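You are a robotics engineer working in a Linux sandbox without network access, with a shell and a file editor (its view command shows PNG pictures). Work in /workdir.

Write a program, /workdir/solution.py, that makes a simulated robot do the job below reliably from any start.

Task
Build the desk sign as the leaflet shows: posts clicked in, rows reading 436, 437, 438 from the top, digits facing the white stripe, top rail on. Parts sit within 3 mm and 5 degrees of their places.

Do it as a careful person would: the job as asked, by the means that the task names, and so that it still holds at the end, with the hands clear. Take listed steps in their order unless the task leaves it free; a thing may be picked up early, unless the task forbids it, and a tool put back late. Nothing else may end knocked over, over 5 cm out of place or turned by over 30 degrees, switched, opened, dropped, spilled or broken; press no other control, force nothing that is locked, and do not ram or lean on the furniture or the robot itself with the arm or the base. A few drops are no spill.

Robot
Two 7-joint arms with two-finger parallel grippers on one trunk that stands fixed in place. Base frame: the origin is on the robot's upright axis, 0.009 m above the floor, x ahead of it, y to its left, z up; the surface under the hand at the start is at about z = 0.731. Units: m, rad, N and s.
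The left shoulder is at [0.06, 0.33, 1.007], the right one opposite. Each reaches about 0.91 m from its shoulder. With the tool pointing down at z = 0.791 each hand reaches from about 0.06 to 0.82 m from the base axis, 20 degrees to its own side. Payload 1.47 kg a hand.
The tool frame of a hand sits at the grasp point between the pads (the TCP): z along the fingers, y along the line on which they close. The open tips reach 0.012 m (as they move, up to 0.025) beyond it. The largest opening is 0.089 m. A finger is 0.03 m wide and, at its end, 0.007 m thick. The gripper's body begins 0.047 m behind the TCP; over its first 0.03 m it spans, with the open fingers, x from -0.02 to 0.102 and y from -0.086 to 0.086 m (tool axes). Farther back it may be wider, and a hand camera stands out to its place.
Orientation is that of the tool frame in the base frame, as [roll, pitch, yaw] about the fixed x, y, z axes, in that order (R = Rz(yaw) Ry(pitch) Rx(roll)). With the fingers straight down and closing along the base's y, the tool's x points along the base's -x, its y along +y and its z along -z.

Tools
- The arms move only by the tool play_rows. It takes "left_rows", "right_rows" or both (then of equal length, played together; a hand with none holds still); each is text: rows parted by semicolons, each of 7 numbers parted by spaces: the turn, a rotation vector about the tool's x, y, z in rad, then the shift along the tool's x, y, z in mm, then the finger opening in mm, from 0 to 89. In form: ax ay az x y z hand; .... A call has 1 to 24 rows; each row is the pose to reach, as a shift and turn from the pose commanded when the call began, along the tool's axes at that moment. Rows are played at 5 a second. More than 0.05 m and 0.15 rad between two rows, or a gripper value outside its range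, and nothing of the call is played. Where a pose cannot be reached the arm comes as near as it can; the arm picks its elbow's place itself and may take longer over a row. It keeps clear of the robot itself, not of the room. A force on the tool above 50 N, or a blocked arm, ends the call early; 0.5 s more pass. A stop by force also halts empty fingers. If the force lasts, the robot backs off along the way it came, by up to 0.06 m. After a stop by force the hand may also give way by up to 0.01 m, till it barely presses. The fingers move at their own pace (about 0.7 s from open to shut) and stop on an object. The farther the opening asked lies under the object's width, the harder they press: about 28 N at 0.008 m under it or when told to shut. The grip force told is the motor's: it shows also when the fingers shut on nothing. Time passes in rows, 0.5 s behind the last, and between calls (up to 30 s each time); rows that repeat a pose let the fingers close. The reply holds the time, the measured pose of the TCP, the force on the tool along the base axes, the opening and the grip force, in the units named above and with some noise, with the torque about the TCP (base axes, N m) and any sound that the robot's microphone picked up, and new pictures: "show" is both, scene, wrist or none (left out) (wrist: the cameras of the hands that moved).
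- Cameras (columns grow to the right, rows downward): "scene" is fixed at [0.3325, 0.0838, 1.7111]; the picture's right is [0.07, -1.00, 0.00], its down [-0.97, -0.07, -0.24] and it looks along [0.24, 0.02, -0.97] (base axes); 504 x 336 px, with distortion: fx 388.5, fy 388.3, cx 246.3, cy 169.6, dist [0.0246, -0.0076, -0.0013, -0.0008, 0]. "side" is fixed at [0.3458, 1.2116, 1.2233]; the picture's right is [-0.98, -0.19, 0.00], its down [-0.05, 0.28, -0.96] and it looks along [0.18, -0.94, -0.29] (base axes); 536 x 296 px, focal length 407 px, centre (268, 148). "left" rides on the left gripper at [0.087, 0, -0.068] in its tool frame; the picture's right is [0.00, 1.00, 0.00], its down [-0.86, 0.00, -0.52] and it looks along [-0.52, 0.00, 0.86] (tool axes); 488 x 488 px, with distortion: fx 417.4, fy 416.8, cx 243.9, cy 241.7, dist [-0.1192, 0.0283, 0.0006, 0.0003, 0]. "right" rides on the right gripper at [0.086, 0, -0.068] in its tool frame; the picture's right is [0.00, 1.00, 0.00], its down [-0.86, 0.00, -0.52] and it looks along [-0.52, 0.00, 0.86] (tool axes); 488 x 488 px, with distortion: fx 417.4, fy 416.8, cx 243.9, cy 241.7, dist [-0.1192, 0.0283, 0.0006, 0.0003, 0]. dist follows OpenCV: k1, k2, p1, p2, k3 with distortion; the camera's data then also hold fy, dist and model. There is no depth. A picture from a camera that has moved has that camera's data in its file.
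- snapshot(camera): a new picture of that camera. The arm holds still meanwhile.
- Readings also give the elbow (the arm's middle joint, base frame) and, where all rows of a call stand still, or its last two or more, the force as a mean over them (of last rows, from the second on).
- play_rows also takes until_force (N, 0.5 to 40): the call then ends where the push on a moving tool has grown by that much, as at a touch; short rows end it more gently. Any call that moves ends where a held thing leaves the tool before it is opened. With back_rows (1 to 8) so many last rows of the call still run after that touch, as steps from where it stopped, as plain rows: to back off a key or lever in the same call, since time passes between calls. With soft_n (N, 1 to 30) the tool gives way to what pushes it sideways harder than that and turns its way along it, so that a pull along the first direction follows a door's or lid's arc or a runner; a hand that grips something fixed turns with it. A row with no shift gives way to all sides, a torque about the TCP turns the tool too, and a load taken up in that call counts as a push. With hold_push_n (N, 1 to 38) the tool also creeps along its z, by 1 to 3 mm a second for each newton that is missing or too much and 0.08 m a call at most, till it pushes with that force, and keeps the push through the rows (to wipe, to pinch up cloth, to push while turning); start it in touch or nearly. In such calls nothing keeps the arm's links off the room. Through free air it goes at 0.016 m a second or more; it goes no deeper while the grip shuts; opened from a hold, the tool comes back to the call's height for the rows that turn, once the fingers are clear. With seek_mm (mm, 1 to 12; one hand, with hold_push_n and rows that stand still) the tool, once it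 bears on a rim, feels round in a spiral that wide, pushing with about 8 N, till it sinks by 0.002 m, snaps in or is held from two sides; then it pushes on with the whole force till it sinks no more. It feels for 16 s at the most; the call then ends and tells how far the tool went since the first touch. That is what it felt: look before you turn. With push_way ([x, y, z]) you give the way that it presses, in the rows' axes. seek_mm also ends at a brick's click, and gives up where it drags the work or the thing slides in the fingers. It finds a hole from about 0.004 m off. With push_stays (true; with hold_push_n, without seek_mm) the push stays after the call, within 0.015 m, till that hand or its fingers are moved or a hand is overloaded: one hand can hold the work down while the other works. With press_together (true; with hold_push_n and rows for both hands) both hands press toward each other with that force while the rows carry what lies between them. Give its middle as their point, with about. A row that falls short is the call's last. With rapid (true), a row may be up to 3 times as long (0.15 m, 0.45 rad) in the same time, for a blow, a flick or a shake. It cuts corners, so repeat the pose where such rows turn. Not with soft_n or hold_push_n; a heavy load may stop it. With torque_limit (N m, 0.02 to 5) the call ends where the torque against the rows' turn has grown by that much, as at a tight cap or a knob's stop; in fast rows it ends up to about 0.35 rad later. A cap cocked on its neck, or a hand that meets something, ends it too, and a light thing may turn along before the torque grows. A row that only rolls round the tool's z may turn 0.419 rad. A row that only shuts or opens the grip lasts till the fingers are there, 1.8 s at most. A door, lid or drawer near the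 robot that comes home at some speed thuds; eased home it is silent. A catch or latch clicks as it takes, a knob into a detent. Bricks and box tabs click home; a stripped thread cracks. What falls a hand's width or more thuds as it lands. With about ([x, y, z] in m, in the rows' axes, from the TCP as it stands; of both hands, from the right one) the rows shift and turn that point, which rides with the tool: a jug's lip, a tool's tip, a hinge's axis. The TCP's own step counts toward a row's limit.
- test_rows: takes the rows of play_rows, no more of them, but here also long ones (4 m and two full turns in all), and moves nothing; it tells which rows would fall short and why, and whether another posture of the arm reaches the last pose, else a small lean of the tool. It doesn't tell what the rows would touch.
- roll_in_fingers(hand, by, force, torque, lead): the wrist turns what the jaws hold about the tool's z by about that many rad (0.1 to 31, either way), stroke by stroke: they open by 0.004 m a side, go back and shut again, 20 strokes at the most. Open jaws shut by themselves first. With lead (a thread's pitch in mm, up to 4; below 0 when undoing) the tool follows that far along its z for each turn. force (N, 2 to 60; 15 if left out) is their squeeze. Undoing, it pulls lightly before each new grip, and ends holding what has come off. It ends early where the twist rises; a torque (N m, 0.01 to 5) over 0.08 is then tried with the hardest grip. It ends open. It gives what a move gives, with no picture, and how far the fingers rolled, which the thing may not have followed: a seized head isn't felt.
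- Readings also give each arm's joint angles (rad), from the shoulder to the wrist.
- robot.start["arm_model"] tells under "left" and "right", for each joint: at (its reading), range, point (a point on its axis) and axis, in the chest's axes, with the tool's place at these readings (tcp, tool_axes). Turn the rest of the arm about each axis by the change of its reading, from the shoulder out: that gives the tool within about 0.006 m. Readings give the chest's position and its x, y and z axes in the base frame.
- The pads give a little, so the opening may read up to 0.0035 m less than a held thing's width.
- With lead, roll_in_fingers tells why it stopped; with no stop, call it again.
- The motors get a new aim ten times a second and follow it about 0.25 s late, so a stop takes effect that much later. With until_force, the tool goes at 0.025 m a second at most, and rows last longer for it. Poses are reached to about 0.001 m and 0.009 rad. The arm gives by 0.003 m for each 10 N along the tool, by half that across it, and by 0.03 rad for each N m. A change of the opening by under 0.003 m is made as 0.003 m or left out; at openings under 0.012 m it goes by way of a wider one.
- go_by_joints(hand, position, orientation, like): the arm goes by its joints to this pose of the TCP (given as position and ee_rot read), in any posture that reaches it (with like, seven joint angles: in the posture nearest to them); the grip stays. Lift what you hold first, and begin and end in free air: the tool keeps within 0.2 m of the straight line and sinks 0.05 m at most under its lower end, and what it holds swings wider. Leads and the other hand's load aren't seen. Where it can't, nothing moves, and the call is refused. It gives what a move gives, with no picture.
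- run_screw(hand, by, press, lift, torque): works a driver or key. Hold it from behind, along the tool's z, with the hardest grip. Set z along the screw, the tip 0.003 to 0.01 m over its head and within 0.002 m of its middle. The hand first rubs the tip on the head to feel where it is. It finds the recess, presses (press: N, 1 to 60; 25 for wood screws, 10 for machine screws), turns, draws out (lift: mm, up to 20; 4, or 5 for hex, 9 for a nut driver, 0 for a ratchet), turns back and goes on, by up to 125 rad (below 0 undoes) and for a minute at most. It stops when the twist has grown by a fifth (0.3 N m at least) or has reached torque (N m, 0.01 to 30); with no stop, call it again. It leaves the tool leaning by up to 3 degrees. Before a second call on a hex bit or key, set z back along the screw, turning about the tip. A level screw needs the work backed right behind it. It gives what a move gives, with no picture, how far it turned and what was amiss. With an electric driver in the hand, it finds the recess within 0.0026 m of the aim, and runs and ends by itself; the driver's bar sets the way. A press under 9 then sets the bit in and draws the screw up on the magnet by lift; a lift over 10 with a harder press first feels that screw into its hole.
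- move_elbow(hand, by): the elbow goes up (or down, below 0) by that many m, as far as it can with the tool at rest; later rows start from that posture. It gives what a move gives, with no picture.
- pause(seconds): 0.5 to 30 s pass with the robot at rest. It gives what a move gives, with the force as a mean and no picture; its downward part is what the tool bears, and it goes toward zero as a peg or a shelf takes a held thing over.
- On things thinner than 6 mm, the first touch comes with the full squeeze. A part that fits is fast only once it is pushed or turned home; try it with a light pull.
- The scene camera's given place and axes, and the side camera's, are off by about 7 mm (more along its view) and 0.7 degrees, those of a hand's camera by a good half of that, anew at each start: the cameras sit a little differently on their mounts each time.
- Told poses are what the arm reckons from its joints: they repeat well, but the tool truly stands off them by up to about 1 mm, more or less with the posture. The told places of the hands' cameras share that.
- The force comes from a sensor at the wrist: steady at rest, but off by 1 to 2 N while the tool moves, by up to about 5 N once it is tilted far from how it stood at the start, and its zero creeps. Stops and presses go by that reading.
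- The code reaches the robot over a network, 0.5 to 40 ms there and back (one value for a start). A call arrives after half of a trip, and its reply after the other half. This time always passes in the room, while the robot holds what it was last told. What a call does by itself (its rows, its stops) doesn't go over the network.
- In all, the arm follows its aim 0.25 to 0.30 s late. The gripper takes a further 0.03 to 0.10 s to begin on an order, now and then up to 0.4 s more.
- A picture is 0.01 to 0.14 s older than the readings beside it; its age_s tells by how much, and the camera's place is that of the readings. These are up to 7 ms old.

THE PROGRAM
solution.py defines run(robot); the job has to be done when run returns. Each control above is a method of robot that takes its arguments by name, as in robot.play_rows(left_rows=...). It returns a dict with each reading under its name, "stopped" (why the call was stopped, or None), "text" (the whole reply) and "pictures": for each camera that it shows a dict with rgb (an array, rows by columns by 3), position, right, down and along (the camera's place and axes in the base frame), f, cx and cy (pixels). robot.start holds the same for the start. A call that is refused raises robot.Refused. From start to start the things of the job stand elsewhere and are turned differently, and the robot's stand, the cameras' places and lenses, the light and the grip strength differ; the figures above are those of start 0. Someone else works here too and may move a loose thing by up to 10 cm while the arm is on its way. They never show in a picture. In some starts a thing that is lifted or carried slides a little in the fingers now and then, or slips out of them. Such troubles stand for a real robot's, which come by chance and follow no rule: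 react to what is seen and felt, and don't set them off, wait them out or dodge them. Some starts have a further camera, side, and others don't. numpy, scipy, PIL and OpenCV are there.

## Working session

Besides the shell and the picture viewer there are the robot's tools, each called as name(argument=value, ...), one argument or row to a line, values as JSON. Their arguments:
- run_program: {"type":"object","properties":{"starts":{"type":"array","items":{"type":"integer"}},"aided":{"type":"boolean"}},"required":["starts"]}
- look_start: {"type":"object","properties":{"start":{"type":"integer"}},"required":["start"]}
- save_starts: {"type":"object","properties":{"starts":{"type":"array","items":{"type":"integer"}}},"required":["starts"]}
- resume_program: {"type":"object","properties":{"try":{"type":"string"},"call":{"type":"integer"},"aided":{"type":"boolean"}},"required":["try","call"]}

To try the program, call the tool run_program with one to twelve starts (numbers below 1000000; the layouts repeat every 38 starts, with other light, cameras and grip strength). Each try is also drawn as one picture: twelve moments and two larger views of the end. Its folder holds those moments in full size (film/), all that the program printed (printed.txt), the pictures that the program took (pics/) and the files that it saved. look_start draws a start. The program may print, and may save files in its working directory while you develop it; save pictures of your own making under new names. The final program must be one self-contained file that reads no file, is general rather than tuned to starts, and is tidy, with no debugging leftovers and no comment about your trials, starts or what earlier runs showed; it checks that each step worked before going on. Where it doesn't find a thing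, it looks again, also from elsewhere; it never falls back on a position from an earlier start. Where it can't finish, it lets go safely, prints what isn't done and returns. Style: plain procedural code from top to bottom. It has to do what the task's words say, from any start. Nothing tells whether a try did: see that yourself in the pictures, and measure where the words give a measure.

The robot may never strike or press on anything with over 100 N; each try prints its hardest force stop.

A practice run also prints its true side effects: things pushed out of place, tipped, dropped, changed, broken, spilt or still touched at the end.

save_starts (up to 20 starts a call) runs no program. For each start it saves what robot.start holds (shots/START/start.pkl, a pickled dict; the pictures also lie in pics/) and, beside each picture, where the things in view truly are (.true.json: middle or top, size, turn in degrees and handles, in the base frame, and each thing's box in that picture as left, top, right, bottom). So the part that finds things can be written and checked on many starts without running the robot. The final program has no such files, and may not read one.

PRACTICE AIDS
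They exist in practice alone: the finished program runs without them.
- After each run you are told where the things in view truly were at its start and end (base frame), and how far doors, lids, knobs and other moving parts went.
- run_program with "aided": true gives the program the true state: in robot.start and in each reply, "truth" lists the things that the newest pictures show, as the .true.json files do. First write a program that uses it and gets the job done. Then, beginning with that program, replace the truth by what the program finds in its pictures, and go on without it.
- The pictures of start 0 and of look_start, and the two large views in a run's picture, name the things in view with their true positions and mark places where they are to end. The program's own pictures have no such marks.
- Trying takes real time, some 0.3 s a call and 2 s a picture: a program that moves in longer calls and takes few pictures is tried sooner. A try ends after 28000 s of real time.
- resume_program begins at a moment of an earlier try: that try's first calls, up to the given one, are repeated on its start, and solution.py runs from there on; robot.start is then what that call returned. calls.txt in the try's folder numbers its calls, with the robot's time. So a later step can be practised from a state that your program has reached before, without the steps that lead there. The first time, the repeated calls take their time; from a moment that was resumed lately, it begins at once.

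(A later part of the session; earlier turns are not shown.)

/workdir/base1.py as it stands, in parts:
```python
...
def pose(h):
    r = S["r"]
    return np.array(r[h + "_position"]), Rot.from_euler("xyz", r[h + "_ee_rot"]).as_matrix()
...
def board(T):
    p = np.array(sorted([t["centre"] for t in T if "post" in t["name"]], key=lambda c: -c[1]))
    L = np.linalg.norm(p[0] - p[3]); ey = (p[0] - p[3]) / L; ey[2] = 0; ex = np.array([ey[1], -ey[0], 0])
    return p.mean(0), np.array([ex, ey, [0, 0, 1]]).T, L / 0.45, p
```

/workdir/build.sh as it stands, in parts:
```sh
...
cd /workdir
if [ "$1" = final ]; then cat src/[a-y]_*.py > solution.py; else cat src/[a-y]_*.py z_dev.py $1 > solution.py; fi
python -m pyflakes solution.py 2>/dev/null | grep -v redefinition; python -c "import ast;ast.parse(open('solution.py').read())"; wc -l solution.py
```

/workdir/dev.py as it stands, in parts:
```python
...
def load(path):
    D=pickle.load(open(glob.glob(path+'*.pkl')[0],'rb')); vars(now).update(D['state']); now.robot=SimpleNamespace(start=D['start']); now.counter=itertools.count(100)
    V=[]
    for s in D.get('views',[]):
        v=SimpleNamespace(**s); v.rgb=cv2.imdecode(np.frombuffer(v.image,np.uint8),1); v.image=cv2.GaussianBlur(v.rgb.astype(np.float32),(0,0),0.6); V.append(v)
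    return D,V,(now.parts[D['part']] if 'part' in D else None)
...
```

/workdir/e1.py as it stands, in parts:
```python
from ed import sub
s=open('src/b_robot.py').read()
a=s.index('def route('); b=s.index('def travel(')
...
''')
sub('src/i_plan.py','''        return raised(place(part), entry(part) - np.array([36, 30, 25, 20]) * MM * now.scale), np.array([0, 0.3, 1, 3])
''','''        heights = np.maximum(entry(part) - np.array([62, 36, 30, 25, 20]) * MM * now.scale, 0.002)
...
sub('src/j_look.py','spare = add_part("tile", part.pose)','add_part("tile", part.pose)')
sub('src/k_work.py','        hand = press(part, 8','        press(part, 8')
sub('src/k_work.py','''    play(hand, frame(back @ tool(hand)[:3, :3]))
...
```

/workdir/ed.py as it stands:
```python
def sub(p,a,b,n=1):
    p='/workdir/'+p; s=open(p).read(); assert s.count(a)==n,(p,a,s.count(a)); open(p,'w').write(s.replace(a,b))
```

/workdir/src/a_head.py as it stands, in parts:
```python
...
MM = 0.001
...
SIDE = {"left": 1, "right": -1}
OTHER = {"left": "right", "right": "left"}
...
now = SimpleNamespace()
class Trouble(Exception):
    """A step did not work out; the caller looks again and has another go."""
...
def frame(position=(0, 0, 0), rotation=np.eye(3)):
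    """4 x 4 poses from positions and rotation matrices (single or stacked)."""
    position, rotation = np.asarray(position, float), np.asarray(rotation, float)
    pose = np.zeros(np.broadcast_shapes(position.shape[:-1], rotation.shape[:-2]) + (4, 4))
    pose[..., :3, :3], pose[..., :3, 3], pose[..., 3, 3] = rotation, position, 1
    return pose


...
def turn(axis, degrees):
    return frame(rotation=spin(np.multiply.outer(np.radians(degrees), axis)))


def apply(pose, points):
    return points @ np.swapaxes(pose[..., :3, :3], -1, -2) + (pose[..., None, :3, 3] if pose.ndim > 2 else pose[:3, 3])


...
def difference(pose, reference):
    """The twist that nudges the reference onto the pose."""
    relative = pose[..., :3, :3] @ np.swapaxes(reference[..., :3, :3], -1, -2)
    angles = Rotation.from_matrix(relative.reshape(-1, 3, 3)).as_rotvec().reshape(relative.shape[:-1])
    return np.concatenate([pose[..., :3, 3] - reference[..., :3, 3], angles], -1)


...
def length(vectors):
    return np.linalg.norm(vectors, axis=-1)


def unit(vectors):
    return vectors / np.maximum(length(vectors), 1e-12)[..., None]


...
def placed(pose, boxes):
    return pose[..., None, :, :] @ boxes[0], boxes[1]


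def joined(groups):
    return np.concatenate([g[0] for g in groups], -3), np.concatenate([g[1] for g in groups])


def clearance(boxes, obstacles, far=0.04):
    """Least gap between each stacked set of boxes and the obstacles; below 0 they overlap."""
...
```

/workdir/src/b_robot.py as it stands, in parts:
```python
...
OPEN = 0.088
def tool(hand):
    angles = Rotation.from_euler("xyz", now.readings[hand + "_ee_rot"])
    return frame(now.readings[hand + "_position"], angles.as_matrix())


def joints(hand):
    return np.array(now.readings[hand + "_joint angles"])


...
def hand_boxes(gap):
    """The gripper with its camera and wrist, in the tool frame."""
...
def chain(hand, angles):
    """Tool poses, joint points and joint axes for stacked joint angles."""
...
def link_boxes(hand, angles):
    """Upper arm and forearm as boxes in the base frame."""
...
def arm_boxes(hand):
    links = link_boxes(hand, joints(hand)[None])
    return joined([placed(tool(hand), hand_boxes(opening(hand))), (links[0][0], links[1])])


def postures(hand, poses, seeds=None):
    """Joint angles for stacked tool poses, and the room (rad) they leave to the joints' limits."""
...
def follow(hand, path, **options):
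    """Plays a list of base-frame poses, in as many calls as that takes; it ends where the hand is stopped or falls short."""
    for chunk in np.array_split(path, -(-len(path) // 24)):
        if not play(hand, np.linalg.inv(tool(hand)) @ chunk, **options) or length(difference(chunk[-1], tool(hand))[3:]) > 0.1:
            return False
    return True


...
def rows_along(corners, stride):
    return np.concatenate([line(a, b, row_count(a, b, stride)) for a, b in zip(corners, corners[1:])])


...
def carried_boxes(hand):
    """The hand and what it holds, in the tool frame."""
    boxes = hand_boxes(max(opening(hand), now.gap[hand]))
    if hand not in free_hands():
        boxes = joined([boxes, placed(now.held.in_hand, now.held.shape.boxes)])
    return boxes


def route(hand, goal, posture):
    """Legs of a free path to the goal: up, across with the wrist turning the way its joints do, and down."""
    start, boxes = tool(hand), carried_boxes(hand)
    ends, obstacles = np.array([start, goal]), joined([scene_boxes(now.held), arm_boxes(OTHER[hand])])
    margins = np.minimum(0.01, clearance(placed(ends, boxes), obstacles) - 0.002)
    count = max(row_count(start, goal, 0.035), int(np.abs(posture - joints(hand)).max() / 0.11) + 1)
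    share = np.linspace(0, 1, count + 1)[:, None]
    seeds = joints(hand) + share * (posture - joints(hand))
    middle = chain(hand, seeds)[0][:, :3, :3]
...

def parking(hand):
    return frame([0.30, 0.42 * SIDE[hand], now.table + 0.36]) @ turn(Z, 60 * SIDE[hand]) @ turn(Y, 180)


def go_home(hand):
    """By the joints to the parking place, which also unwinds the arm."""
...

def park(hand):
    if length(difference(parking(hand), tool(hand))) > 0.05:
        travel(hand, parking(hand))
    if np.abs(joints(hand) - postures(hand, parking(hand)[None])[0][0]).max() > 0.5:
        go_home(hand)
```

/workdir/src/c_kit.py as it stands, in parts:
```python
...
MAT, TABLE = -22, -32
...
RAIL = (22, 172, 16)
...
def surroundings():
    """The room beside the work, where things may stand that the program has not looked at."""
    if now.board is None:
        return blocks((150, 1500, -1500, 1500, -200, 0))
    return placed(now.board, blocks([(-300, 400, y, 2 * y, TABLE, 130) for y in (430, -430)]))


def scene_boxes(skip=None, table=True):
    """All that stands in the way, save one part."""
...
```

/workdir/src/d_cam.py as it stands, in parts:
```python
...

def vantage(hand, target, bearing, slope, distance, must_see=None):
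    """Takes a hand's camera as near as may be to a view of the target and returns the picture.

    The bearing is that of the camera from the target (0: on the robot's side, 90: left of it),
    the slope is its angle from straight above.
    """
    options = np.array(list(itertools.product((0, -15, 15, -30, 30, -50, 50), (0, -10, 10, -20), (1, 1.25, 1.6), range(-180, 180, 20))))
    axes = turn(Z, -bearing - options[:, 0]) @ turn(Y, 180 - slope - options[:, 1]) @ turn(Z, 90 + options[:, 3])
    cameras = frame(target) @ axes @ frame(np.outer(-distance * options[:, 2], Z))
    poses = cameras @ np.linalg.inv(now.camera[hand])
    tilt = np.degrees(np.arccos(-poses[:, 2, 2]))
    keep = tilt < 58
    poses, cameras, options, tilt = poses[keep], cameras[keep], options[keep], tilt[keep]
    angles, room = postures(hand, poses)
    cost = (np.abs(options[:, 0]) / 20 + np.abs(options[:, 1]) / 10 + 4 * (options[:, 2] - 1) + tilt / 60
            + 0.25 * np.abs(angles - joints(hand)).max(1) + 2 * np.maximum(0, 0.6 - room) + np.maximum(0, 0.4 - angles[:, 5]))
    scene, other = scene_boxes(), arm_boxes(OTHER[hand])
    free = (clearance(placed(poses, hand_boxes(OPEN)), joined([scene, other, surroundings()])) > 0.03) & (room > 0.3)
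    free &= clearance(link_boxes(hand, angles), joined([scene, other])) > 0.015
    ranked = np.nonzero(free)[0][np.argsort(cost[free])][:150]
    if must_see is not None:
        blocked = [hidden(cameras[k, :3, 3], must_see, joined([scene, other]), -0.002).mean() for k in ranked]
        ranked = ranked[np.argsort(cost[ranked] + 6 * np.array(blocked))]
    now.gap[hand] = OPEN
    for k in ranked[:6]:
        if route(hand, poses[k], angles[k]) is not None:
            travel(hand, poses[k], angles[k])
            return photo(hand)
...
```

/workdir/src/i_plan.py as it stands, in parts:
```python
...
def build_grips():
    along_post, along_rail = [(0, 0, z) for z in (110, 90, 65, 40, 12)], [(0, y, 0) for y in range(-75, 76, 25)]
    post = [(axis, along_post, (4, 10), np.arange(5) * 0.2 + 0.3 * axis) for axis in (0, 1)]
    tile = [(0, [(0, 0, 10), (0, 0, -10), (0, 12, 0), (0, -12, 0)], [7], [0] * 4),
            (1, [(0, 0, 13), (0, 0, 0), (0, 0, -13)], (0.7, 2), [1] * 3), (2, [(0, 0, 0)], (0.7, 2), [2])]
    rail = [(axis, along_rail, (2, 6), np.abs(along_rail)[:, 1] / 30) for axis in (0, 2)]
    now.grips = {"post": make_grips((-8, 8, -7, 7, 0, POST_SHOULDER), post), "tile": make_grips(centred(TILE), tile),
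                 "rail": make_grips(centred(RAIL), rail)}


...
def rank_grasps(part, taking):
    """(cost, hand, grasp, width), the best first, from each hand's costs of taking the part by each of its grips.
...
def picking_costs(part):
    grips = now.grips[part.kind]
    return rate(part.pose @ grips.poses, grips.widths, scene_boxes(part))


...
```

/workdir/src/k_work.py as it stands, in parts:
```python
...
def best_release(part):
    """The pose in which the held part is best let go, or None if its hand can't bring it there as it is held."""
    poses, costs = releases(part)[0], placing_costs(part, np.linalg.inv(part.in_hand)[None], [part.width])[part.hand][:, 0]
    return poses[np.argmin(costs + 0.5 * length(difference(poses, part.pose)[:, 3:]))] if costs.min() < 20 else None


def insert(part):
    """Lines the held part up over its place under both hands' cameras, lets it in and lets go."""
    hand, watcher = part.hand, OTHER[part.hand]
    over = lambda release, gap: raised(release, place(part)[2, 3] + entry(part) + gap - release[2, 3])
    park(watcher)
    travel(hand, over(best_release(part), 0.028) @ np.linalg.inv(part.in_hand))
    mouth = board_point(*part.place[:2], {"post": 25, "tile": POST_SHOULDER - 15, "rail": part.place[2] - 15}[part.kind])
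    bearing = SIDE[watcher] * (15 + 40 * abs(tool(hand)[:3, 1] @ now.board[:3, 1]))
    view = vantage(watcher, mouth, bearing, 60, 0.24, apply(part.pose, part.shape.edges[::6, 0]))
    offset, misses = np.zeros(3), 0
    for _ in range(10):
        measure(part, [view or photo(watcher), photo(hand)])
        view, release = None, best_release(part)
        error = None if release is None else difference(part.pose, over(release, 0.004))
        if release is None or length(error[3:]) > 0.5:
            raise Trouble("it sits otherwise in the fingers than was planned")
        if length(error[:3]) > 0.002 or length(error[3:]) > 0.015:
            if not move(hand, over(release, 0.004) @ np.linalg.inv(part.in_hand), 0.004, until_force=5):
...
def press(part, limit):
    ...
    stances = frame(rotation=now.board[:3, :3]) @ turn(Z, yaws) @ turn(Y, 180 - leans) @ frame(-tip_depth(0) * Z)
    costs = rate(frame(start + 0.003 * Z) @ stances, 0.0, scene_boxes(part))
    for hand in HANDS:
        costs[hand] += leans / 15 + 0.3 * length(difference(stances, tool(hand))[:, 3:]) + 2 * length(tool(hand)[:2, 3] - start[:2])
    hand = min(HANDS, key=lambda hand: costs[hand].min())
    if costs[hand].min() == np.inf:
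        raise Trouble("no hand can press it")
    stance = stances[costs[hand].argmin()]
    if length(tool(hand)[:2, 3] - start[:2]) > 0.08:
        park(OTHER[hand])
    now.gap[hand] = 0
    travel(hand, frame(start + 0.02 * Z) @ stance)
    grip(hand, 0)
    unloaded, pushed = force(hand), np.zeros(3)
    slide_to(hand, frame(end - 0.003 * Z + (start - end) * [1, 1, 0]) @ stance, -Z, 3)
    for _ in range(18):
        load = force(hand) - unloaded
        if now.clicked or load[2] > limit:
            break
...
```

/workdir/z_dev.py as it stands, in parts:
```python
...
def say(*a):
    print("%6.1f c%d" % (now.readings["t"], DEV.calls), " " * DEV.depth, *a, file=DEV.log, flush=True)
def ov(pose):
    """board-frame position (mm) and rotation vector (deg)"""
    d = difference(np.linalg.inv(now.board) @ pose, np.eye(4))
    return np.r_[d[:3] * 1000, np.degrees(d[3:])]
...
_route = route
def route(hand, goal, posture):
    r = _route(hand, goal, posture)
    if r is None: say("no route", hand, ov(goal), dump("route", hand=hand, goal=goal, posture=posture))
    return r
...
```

```bash
cd /workdir && cat > e2.py <<'EOF'
from ed import sub
s=open('src/b_robot.py').read()
a=s.index('def route('); b=s.index('def parking(')
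s=s[:a]+'''def arm_gaps(hand, poses, seeds, obstacles):
    """How far the upper arm and forearm keep from the obstacles with the tool at each pose; -1 where it is out of reach."""
    angles, room = postures(hand, poses, np.broadcast_to(seeds, (len(poses), 7)))
    return np.where(room > 0, clearance(link_boxes(hand, angles), obstacles), -1)


def exits(hand, pose, posture, obstacles):
    """Points to which a hand can go from a pose straight and without turning, and the gaps that it has there."""
    outward = SIDE[hand] * Y
    ways = unit(np.array([Z, -X, outward, Z - X, outward - X, Z + outward, Z - X + outward, -pose[:3, 2]]))
    shifts = ways[:, None] * np.arange(0, 0.245, 0.01)[:, None]
    gaps = clearance(placed(frame(shifts) @ pose, carried_boxes(hand)), obstacles).reshape(shifts.shape[:2])
    wanted = np.minimum(0.012, min(0.01, gaps[0, 0] - 0.002) + 0.1 * length(shifts[..., :2]))
    free = np.logical_and.accumulate(gaps >= wanted, 1) & np.isin(np.arange(25), (3, 7, 12, 18, 24))
    shifts, gaps = np.vstack([np.zeros(3), shifts[free]]), np.append(gaps[0, 0], gaps[free])
    keep = arm_gaps(hand, frame(shifts) @ pose, posture, obstacles) > 0
    keep[0] = True
    return pose[:3, 3] + shifts[keep], gaps[keep]


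def route(hand, goal, posture):
    """Legs of a free path to the goal: straight out, across with the wrist turning the way its joints do, and straight in."""
    start, obstacles = tool(hand), joined([scene_boxes(now.held), arm_boxes(OTHER[hand])])
    (outs, out_gaps), (ins, in_gaps) = exits(hand, start, joints(hand), obstacles), exits(hand, goal, posture, obstacles)
    i, j = np.indices((len(outs), len(ins))).reshape(2, -1)
    span = length(outs[i] - ins[j])
    low = np.maximum(0, now.table + 0.13 - outs[i, 2]) + np.maximum(0, now.table + 0.13 - ins[j, 2])
    order = np.argsort(length(outs[i] - outs[0]) + span + length(ins[j] - ins[0]) + 3 * low * (span > 0.08) + 0.02 * (i > 0) + 0.02 * (j > 0))
    share = np.linspace(0, 1, 41)[:, None]
    seeds = joints(hand) + share * (posture - joints(hand))
    rotations = np.concatenate([[start[:3, :3]], chain(hand, seeds[1:-1])[0][:, :3, :3], [goal[:3, :3]]])
    swing = length(difference(frame(rotation=rotations[1:]), frame(rotation=rotations[:-1]))).sum()
    arm_margin = min(0.01, clearance(link_boxes(hand, seeds[[0, -1]]), obstacles).min() - 0.005)
    for wanted, widening in ((0.015, 0.2), (0.004, 0.05)):
        tried = 0
        for batch in np.array_split(order, len(order) // 30 + 1):
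            paths = frame(outs[i[batch], None] + share * (ins[j[batch]] - outs[i[batch]])[:, None], rotations)
            gaps = clearance(placed(paths, carried_boxes(hand)), obstacles).reshape(len(batch), -1)
            gone = widening * (span[batch, None] + 0.1 * swing)
            least = np.minimum(out_gaps[i[batch], None] + gone * share.T, in_gaps[j[batch], None] + gone * (1 - share.T)) - 0.002
            for path in paths[(gaps >= np.minimum(wanted, least)).all(1)][:8]:
                tried += 1
                if arm_gaps(hand, path[4:-1:4], seeds[4:-1:4], obstacles).min() > arm_margin:
                    count = int(max(length((path[0] - path[-1])[:3, 3]) / 0.035, swing / 0.1, np.ptp(seeds, axis=0).max() / 0.11)) + 1
                    across = path[np.unique(np.linspace(0, 40, count + 1).round().astype(int))]
                    return [rows_along(leg, 0.045) for leg in ([start, path[0]], across, [path[-1], goal]) if np.ptp(leg, axis=0).max() > 1e-4]
            if tried > 60:
                break
    return None


def travel(hand, goal, posture=None):
    """Takes the hand to the goal through free air."""
    legs = route(hand, goal, postures(hand, goal[None])[0][0] if posture is None else posture)
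    if legs is None:
        raise Trouble("no free way for the %s hand" % hand)
    for leg in legs:
        if not follow(hand, leg):
            raise Trouble("the %s hand was stopped on its way" % hand)
    miss = difference(goal, tool(hand))
    if length(miss[:3]) > 0.01 or length(miss[3:]) > 0.06:
        raise Trouble("the %s hand fell short" % hand)


'''+s[b:]
a=s.index('def park(')
s=s[:a]+'''def park(hand):
    """Takes a hand out of the way; if the other one bars that, it goes first."""
    goal = parking(hand)
    posture = postures(hand, goal[None])[0][0]
    if length(difference(goal, tool(hand))) > 0.05:
        if route(hand, goal, posture) is None:
            travel(OTHER[hand], parking(OTHER[hand]))
        travel(hand, goal, posture)
    if np.abs(joints(hand) - posture).max() > 0.5:
        go_home(hand)


'''
open('src/b_robot.py','w').write(s)
sub('src/d_cam.py','def vantage(hand, target, bearing, slope, distance, must_see=None):','def vantage(hand, target, bearing, slope, distance, must_see=None, dip=0.0):')
sub('src/d_cam.py','''    the slope is its angle from straight above.
''','''    the slope is its angle from straight above. Room is left for the other arm to go down by dip.
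''')
sub('src/d_cam.py','''    free = (clearance(placed(poses, hand_boxes(OPEN)), joined([scene, other, surroundings()])) > 0.03) & (room > 0.3)
    free &= clearance(link_boxes(hand, angles), joined([scene, other])) > 0.015
''','''    taken = joined([scene, other, placed(frame(-dip * Z), other)])
    free = (clearance(placed(poses, hand_boxes(OPEN)), joined([taken, surroundings()])) > 0.03) & (room > 0.3)
    free &= clearance(link_boxes(hand, angles), taken) > 0.025
''')
sub('src/k_work.py','''    view = vantage(watcher, mouth, bearing, 60, 0.24, apply(part.pose, part.shape.edges[::6, 0]))
''','''    view = vantage(watcher, mouth, bearing, 60, 0.24, apply(part.pose, part.shape.edges[::6, 0]), part.pose[2, 3] - best_release(part)[2, 3])
''')
sub('src/k_work.py','''    if length(tool(hand)[:2, 3] - start[:2]) > 0.08:
        park(OTHER[hand])
''','''    poses, other = np.array([frame(end) @ stance, frame(start + 0.06 * Z) @ stance]), arm_boxes(OTHER[hand])
    if min(*clearance(placed(poses, hand_boxes(0)), other), *clearance(link_boxes(hand, postures(hand, poses)[0]), other)) < 0.03:
        park(OTHER[hand])
''')
sub('src/i_plan.py','along_rail, (2, 6),','along_rail, (-3, 2, 6),')
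sub('z_dev.py','say("no route", hand, ov(goal),','say("no route", hand, goal[:3,3]*1000,')
EOF
python e2.py; ./build.sh; cat > t10.py <<'EOF'
exec(open('dev.py').read())
for f in sorted(glob.glob('runs/015_*/d*_route.pkl')):
    D,V,_=load(f[:-4])
    hand,goal,posture=D['hand'],D['goal'],D['posture']
    key=(f[:16],hand,goal.round(3).tobytes())
    if key in globals().setdefault('done',set()): continue
    done.add(key)
    t=time.time(); r=route(hand,goal,posture)
    print(f,hand,ov(tool(hand))[:3].round(),r and [(len(l),ov(l[-1])[:3].round().tolist()) for l in r],'%.2f'%(time.time()-t))
D,V,_=load('runs/015_start0/d001'); 
D,V,rail=load('runs/015_start8/d004'); build_grips()
rail.pose=now.board@frame(np.array([63.9,-9.7,-23.9])*MM)@turn(Z,2); rail.place=(-100, 0, MAT + RAIL[2] / 2)
print([(round(float(c), 1), h, (g[:3, 3] * 1000).round(), g[:3, 2].round(2).tolist(), g[:3, 0].round(2).tolist()) for c, h, g, w in rank_grasps(rail,picking_costs(rail))[:4]])
EOF
python t10.py
```

```text
1749 solution.py
runs/015_start12/d008_route.pkl right [-394. -439.  325.] [(29, [-120.0, 25.0, 111.0]), (2, [-112.0, 94.0, 111.0])] 0.09
runs/015_start12/d009_route.pkl right [-394. -439.  325.] [(22, [-117.0, 73.0, 106.0])] 0.08
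runs/015_start12/d010_route.pkl right [-394. -439.  325.] [(22, [-121.0, 84.0, 100.0])] 0.08
runs/015_start12/d019_route.pkl left [-302.  395.  326.] [(14, [-137.0, -9.0, 157.0])] 0.08
runs/015_start12/d020_route.pkl left [-302.  395.  326.] [(18, [-114.0, -51.0, 108.0])] 0.08
runs/015_start12/d025_route.pkl right [-393. -440.  326.] [(15, [-150.0, 4.0, 234.0])] 0.08
runs/015_start12/d029_route.pkl right [-114.   22.  191.] [(16, [-393.0, -440.0, 326.0])] 0.09
runs/015_start17/d008_route.pkl right [-101.   14.  124.] [(21, [-386.0, -392.0, 330.0])] 0.09
runs/015_start22/d008_route.pkl right [-373. -491.  327.] [(21, [-104.0, 51.0, 118.0])] 0.08
runs/015_start22/d022_route.pkl right [ -7. -70. 234.] [(2, [-7.0, -119.0, 283.0]), (16, [-373.0, -492.0, 328.0])] 0.09
runs/015_start22/d031_route.pkl left [-111.  -62.  117.] [(16, [-368.0, 348.0, 328.0])] 0.09
runs/015_start38/d008_route.pkl right [-332. -535.  329.] [(21, [-102.0, 41.0, 118.0])] 0.08
runs/015_start38/d021_route.pkl right [-336. -534.  330.] [(16, [-140.0, -24.0, 225.0])] 0.09
runs/015_start38/d025_route.pkl right [-104.  -14.  177.] [(17, [-334.0, -536.0, 329.0])] 0.09
[(9.7, 'right', array([  0., -56.,  27.]), [0.0, 0.26, -0.97], [0.0, -0.97, -0.26]), (10.0, 'right', array([  0., -56.,  27.]), [0.0, 0.26, -0.97], [0.0, 0.97, 0.26]), (19.5, 'right', array([  0., -56.,  27.]), [0.0, 0.26, -0.97], [0.0, -0.97, -0.26]), (19.8, 'right', array([  0., -56.,  27.]), [0.0, 0.26, -0.97], [0.0, 0.97, 0.26])]
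```

run_program(
  starts=[38,8,12,0,22,17],
  aided=true,
)

```text
start 38: the program ran to its end; ended at 894 s after 453 calls; force stops 0; side effects: none; picture: runs/016_start38/film.png
truly, at the start (base frame, m): number four tile middle [0.547, 0.296, 0.76], turned -93.0 degrees; number three tile middle [0.619, 0.349, 0.76], turned -93.0 degrees; number eight tile middle [0.528, -0.086, 0.76], turned -93.0 degrees; number four tile middle [0.614, 0.238, 0.76], turned -93.0 degrees; number three tile middle [0.531, -0.031, 0.76], turned -93.0 degrees; number seven tile middle [0.598, -0.09, 0.76], turned -93.0 degrees; number four tile middle [0.595, -0.145, 0.76], turned -93.0 degrees; number three tile middle [0.544, 0.241, 0.76], turned -93.0 degrees; number six tile middle [0.617, 0.293, 0.76], turned -93.0 degrees; sign top rail middle [0.514, 0.089, 0.748], turned 88.0 degrees; grooved post middle [0.688, 0.314, 0.81], turned -93.0 degrees; grooved post middle [0.685, 0.256, 0.81], turned -93.0 degrees; grooved post middle [0.669, -0.059, 0.81], turned -93.0 degrees; grooved post middle [0.667, -0.117, 0.81], turned -93.0 degrees; number five tile middle [0.601, -0.034, 0.76], turned -93.0 degrees; number two tile middle [0.549, 0.352, 0.76], turned -93.0 degrees
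truly, at the end (base frame, m): number four tile middle [0.662, 0.147, 0.819], turned -93.0 degrees; number three tile middle [0.66, 0.099, 0.858], turned -93.0 degrees; number eight tile middle [0.658, 0.051, 0.781], turned -93.0 degrees; number four tile middle [0.662, 0.147, 0.781], turned -93.0 degrees; number three tile middle [0.66, 0.099, 0.819], turned -92.0 degrees; number seven tile middle [0.658, 0.051, 0.819], turned -93.0 degrees; number four tile middle [0.663, 0.147, 0.858], turned -93.0 degrees; number three tile middle [0.66, 0.099, 0.781], turned -93.0 degrees; number six tile middle [0.658, 0.051, 0.858], turned -93.0 degrees; sign top rail middle [0.66, 0.099, 0.885], turned 87.0 degrees; grooved post middle [0.663, 0.171, 0.817], turned -93.0 degrees; grooved post middle [0.661, 0.123, 0.817], turned -93.0 degrees; grooved post middle [0.659, 0.075, 0.817], turned -92.0 degrees; grooved post middle [0.656, 0.027, 0.817], turned -93.0 degrees; purple cutting middle [0.478, -0.38, 0.787], turned 167.0 degrees; green cutting middle [0.545, -0.383, 0.787], turned 87.0 degrees
The sign is built.
t 893.8 calls 453

start 8: the program ran to its end; ended at 992 s after 512 calls; force stops 0; side effects: none; picture: runs/016_start8/film.png
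truly, at the start (base frame, m): number four tile middle [0.593, 0.204, 0.778], turned -96.0 degrees; number three tile middle [0.671, 0.252, 0.778], turned -96.0 degrees; number eight tile middle [0.55, -0.187, 0.778], turned -96.0 degrees; number four tile middle [0.658, 0.139, 0.778], turned -96.0 degrees; number three tile middle [0.556, -0.13, 0.778], turned -96.0 degrees; number seven tile middle [0.621, -0.195, 0.778], turned -96.0 degrees; number four tile middle [0.615, -0.251, 0.778], turned -96.0 degrees; number three tile middle [0.587, 0.147, 0.778], turned -96.0 degrees; number six tile middle [0.665, 0.196, 0.778], turned -96.0 degrees; sign top rail middle [0.759, -0.022, 0.757], turned 86.0 degrees; grooved post middle [0.739, 0.212, 0.83], turned -96.0 degrees; grooved post middle [0.732, 0.154, 0.83], turned -96.0 degrees; grooved post middle [0.696, -0.168, 0.83], turned -96.0 degrees; grooved post middle [0.69, -0.227, 0.83], turned -96.0 degrees; number two tile middle [0.6, 0.26, 0.778], turned -96.0 degrees; purple cutting middle [0.483, -0.472, 0.805], turned 164.0 degrees
truly, at the end (base frame, m): number four tile middle [0.702, 0.043, 0.839], turned -97.0 degrees; number three tile middle [0.696, -0.005, 0.878], turned -96.0 degrees; number eight tile middle [0.691, -0.054, 0.8], turned -96.0 degrees; number four tile middle [0.702, 0.043, 0.8], turned -96.0 degrees; number three tile middle [0.696, -0.006, 0.839], turned -96.0 degrees; number seven tile middle [0.692, -0.055, 0.839], turned -96.0 degrees; number four tile middle [0.701, 0.043, 0.878], turned -97.0 degrees; number three tile middle [0.696, -0.005, 0.8], turned -96.0 degrees; number six tile middle [0.691, -0.054, 0.878], turned -96.0 degrees; sign top rail middle [0.697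, -0.005, 0.907], turned 84.0 degrees; grooved post middle [0.705, 0.068, 0.837], turned -96.0 degrees; grooved post middle [0.699, 0.019, 0.837], turned -97.0 degrees; grooved post middle [0.694, -0.03, 0.837], turned -94.0 degrees; grooved post middle [0.688, -0.078, 0.837], turned 84.0 degrees; purple cutting middle [0.483, -0.472, 0.805], turned 164.0 degrees; green cutting middle [0.551, -0.48, 0.805], turned 84.0 degrees
post 3: it does not go in
the 8 of 438: it slipped out of the fingers
The sign is built.
t 992.3 calls 512

start 12: the program ran to its end; ended at 959 s after 466 calls; force stops 0; side effects: none; picture: runs/016_start12/film.png
truly, at the start (base frame, m): number four tile middle [0.487, 0.254, 0.768], turned -84.0 degrees; number three tile middle [0.557, 0.322, 0.768], turned -84.0 degrees; number eight tile middle [0.532, -0.164, 0.768], turned -84.0 degrees; number four tile middle [0.57, 0.201, 0.768], turned -84.0 degrees; number three tile middle [0.526, -0.103, 0.768], turned -84.0 degrees; number seven tile middle [0.608, -0.156, 0.768], turned -84.0 degrees; number four tile middle [0.615, -0.216, 0.768], turned -84.0 degrees; number three tile middle [0.494, 0.193, 0.768], turned -84.0 degrees; number six tile middle [0.563, 0.262, 0.768], turned -84.0 degrees; sign top rail middle [0.467, 0.033, 0.753], turned 104.0 degrees; grooved post middle [0.637, 0.296, 0.824], turned -84.0 degrees; grooved post middle [0.643, 0.234, 0.824], turned -84.0 degrees; grooved post middle [0.681, -0.111, 0.824], turned -84.0 degrees; grooved post middle [0.687, -0.174, 0.824], turned -84.0 degrees; number two tile middle [0.481, 0.314, 0.768], turned -84.0 degrees; number five tile middle [0.602, -0.095, 0.768], turned -84.0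 degrees
truly, at the end (base frame, m): number four tile middle [0.637, 0.111, 0.834], turned -84.0 degrees; number three tile middle [0.643, 0.059, 0.876], turned -84.0 degrees; number eight tile middle [0.649, 0.007, 0.792], turned -84.0 degrees; number four tile middle [0.637, 0.112, 0.792], turned -84.0 degrees; number three tile middle [0.643, 0.06, 0.834], turned -84.0 degrees; number seven tile middle [0.649, 0.007, 0.834], turned -84.0 degrees; number four tile middle [0.637, 0.111, 0.876], turned -84.0 degrees; number three tile middle [0.643, 0.059, 0.792], turned -84.0 degrees; number six tile middle [0.649, 0.007, 0.876], turned -84.0 degrees; sign top rail middle [0.643, 0.059, 0.906], turned -84.0 degrees; grooved post middle [0.635, 0.138, 0.831], turned -84.0 degrees; grooved post middle [0.64, 0.085, 0.831], turned -84.0 degrees; grooved post middle [0.646, 0.033, 0.831], turned -84.0 degrees; grooved post middle [0.652, -0.019, 0.831], turned 99.0 degrees; number two tile middle [0.481, 0.314, 0.768], turned -84.0 degrees; purple cutting middle [0.538, -0.443, 0.79], turned 176.0 degrees
the top rail: it sits otherwise in the fingers than was planned
The sign is built.
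t 959.4 calls 466

start 0: the program ran to its end; ended at 873 s after 382 calls; force stops 0; side effects: none; picture: runs/016_start0/film.png
truly, at the start (base frame, m): number four tile middle [0.547, 0.296, 0.76], turned -93.0 degrees; number three tile middle [0.619, 0.349, 0.76], turned -93.0 degrees; number eight tile middle [0.528, -0.086, 0.76], turned -93.0 degrees; number four tile middle [0.614, 0.238, 0.76], turned -93.0 degrees; number three tile middle [0.531, -0.031, 0.76], turned -93.0 degrees; number seven tile middle [0.598, -0.09, 0.76], turned -93.0 degrees; number four tile middle [0.595, -0.145, 0.76], turned -93.0 degrees; number three tile middle [0.544, 0.241, 0.76], turned -93.0 degrees; number six tile middle [0.617, 0.293, 0.76], turned -93.0 degrees; sign top rail middle [0.514, 0.089, 0.748], turned 88.0 degrees; grooved post middle [0.688, 0.314, 0.81], turned -93.0 degrees; grooved post middle [0.685, 0.256, 0.81], turned -93.0 degrees; grooved post middle [0.669, -0.059, 0.81], turned -93.0 degrees; grooved post middle [0.667, -0.117, 0.81], turned -93.0 degrees; number two tile middle [0.549, 0.352, 0.76], turned -93.0 degrees; filler cap middle [0.498, -0.301, 0.74], turned 87.0 degrees
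truly, at the end (base frame, m): number four tile middle [0.544, 0.297, 0.76], turned -93.0 degrees; number three tile middle [0.619, 0.349, 0.76], turned -93.0 degrees; number eight tile middle [0.657, 0.051, 0.781], turned -93.0 degrees; number four tile middle [0.662, 0.147, 0.781], turned -93.0 degrees; number three tile middle [0.66, 0.099, 0.781], turned -92.0 degrees; number seven tile middle [0.598, -0.09, 0.76], turned -93.0 degrees; number four tile middle [0.595, -0.145, 0.76], turned -93.0 degrees; number three tile middle [0.544, 0.241, 0.76], turned -93.0 degrees; number six tile middle [0.617, 0.293, 0.76], turned -93.0 degrees; sign top rail middle [0.514, 0.089, 0.748], turned 88.0 degrees; grooved post middle [0.663, 0.171, 0.817], turned -93.0 degrees; grooved post middle [0.661, 0.123, 0.817], turned -93.0 degrees; grooved post middle [0.659, 0.075, 0.817], turned -93.0 degrees; grooved post middle [0.656, 0.027, 0.817], turned -92.0 degrees; purple cutting middle [0.478, -0.38, 0.787], turned 167.0 degrees; green cutting middle [0.545, -0.383, 0.787], turned 87.0 degrees
the 4 of 437: it slipped out of the fingers
the 4 of 437: it is not to be seen
the 4 of 437: it is not to be seen
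Giving up: the 4 of 437 is not in.
Not done: the 4 of 437, the 3 of 437, the 7 of 437, the 4 of 436, the 3 of 436, the 6 of 436, the top rail.
t 873.0 calls 382

start 22: the program ran to its end; ended at 838 s after 443 calls; force stops 0; side effects: none; picture: runs/016_start22/film.png
truly, at the start (base frame, m): number four tile middle [0.54, 0.275, 0.763], turned -90.0 degrees; number three tile middle [0.614, 0.333, 0.763], turned -90.0 degrees; number eight tile middle [0.541, -0.13, 0.763], turned -90.0 degrees; number four tile middle [0.614, 0.216, 0.763], turned -90.0 degrees; number three tile middle [0.541, -0.071, 0.763], turned -90.0 degrees; number seven tile middle [0.615, -0.13, 0.763], turned -90.0 degrees; number four tile middle [0.615, -0.188, 0.763], turned -90.0 degrees; number three tile middle [0.541, 0.216, 0.763], turned -90.0 degrees; number six tile middle [0.614, 0.275, 0.763], turned -90.0 degrees; sign top rail middle [0.547, 0.072, 0.75], turned -90.0 degrees; grooved post middle [0.688, 0.3, 0.816], turned -90.0 degrees; grooved post middle [0.688, 0.24, 0.816], turned -90.0 degrees; grooved post middle [0.689, -0.094, 0.816], turned -90.0 degrees; grooved post middle [0.689, -0.155, 0.816], turned -90.0 degrees; number two tile middle [0.54, 0.333, 0.763], turned -90.0 degrees; sign parts board middle [0.61, 0.073, 0.745], turned -90.0 degrees
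truly, at the end (base frame, m): number four tile middle [0.67, 0.124, 0.825], turned -90.0 degrees; number three tile middle [0.67, 0.073, 0.866], turned -89.0 degrees; number eight tile middle [0.671, 0.022, 0.785], turned -90.0 degrees; number four tile middle [0.67, 0.123, 0.785], turned -90.0 degrees; number three tile middle [0.671, 0.073, 0.825], turned -90.0 degrees; number seven tile middle [0.671, 0.022, 0.825], turned -90.0 degrees; number four tile middle [0.671, 0.123, 0.866], turned -90.0 degrees; number three tile middle [0.671, 0.072, 0.785], turned -90.0 degrees; number six tile middle [0.671, 0.022, 0.866], turned -90.0 degrees; sign top rail middle [0.67, 0.073, 0.895], turned -90.0 degrees; grooved post middle [0.671, 0.148, 0.823], turned -90.0 degrees; grooved post middle [0.671, 0.098, 0.823], turned -90.0 degrees; grooved post middle [0.671, 0.047, 0.823], turned -90.0 degrees; grooved post middle [0.671, -0.003, 0.823], turned -90.0 degrees; purple cutting middle [0.515, -0.415, 0.785], turned 170.0 degrees; number two tile middle [0.541, 0.333, 0.763], turned -90.0 degrees
post 4: the right hand fell short
The sign is built.
t 837.8 calls 443

start 17: the program ran to its end; ended at 940 s after 569 calls; force stops 0; side effects: none; picture: runs/016_start17/film.png
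truly, at the start (base frame, m): number four tile middle [0.536, 0.176, 0.77], turned -87.0 degrees; number three tile middle [0.603, 0.235, 0.77], turned -87.0 degrees; number eight tile middle [0.554, -0.208, 0.77], turned -87.0 degrees; number four tile middle [0.609, 0.123, 0.77], turned -87.0 degrees; number three tile middle [0.551, -0.153, 0.77], turned -87.0 degrees; number seven tile middle [0.624, -0.205, 0.77], turned -87.0 degrees; number four tile middle [0.627, -0.261, 0.77], turned -87.0 degrees; number three tile middle [0.539, 0.12, 0.77], turned -87.0 degrees; number six tile middle [0.606, 0.179, 0.77], turned -87.0 degrees; sign top rail middle [0.52, -0.003, 0.759], turned -78.0 degrees; grooved post middle [0.675, 0.206, 0.821], turned -87.0 degrees; grooved post middle [0.678, 0.149, 0.821], turned -87.0 degrees; grooved post middle [0.693, -0.168, 0.821], turned -87.0 degrees; grooved post middle [0.695, -0.226, 0.821], turned -87.0 degrees; number two tile middle [0.533, 0.232, 0.77], turned -87.0 degrees; number five tile middle [0.621, -0.149, 0.77], turned -87.0 degrees
truly, at the end (base frame, m): number four tile middle [0.666, 0.037, 0.83], turned -88.0 degrees; number three tile middle [0.668, -0.011, 0.869], turned -87.0 degrees; number eight tile middle [0.67, -0.058, 0.792], turned -87.0 degrees; number four tile middle [0.666, 0.038, 0.792], turned -87.0 degrees; number three tile middle [0.668, -0.01, 0.83], turned -87.0 degrees; number seven tile middle [0.67, -0.058, 0.83], turned -87.0 degrees; number four tile middle [0.666, 0.038, 0.869], turned -87.0 degrees; number three tile middle [0.668, -0.01, 0.792], turned -88.0 degrees; number six tile middle [0.67, -0.058, 0.869], turned -87.0 degrees; sign top rail middle [0.668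, -0.011, 0.896], turned 93.0 degrees; grooved post middle [0.665, 0.062, 0.828], turned -87.0 degrees; grooved post middle [0.667, 0.014, 0.828], turned -88.0 degrees; grooved post middle [0.669, -0.034, 0.828], turned -87.0 degrees; grooved post middle [0.671, -0.083, 0.828], turned -86.0 degrees; purple cutting middle [0.53, -0.505, 0.798], turned 173.0 degrees; filler cap middle [0.544, -0.424, 0.75], turned 93.0 degrees
post 4: it does not go in
post 4: it does not go in
post 4: it does not go in
The sign is built.
t 939.8 calls 569
```

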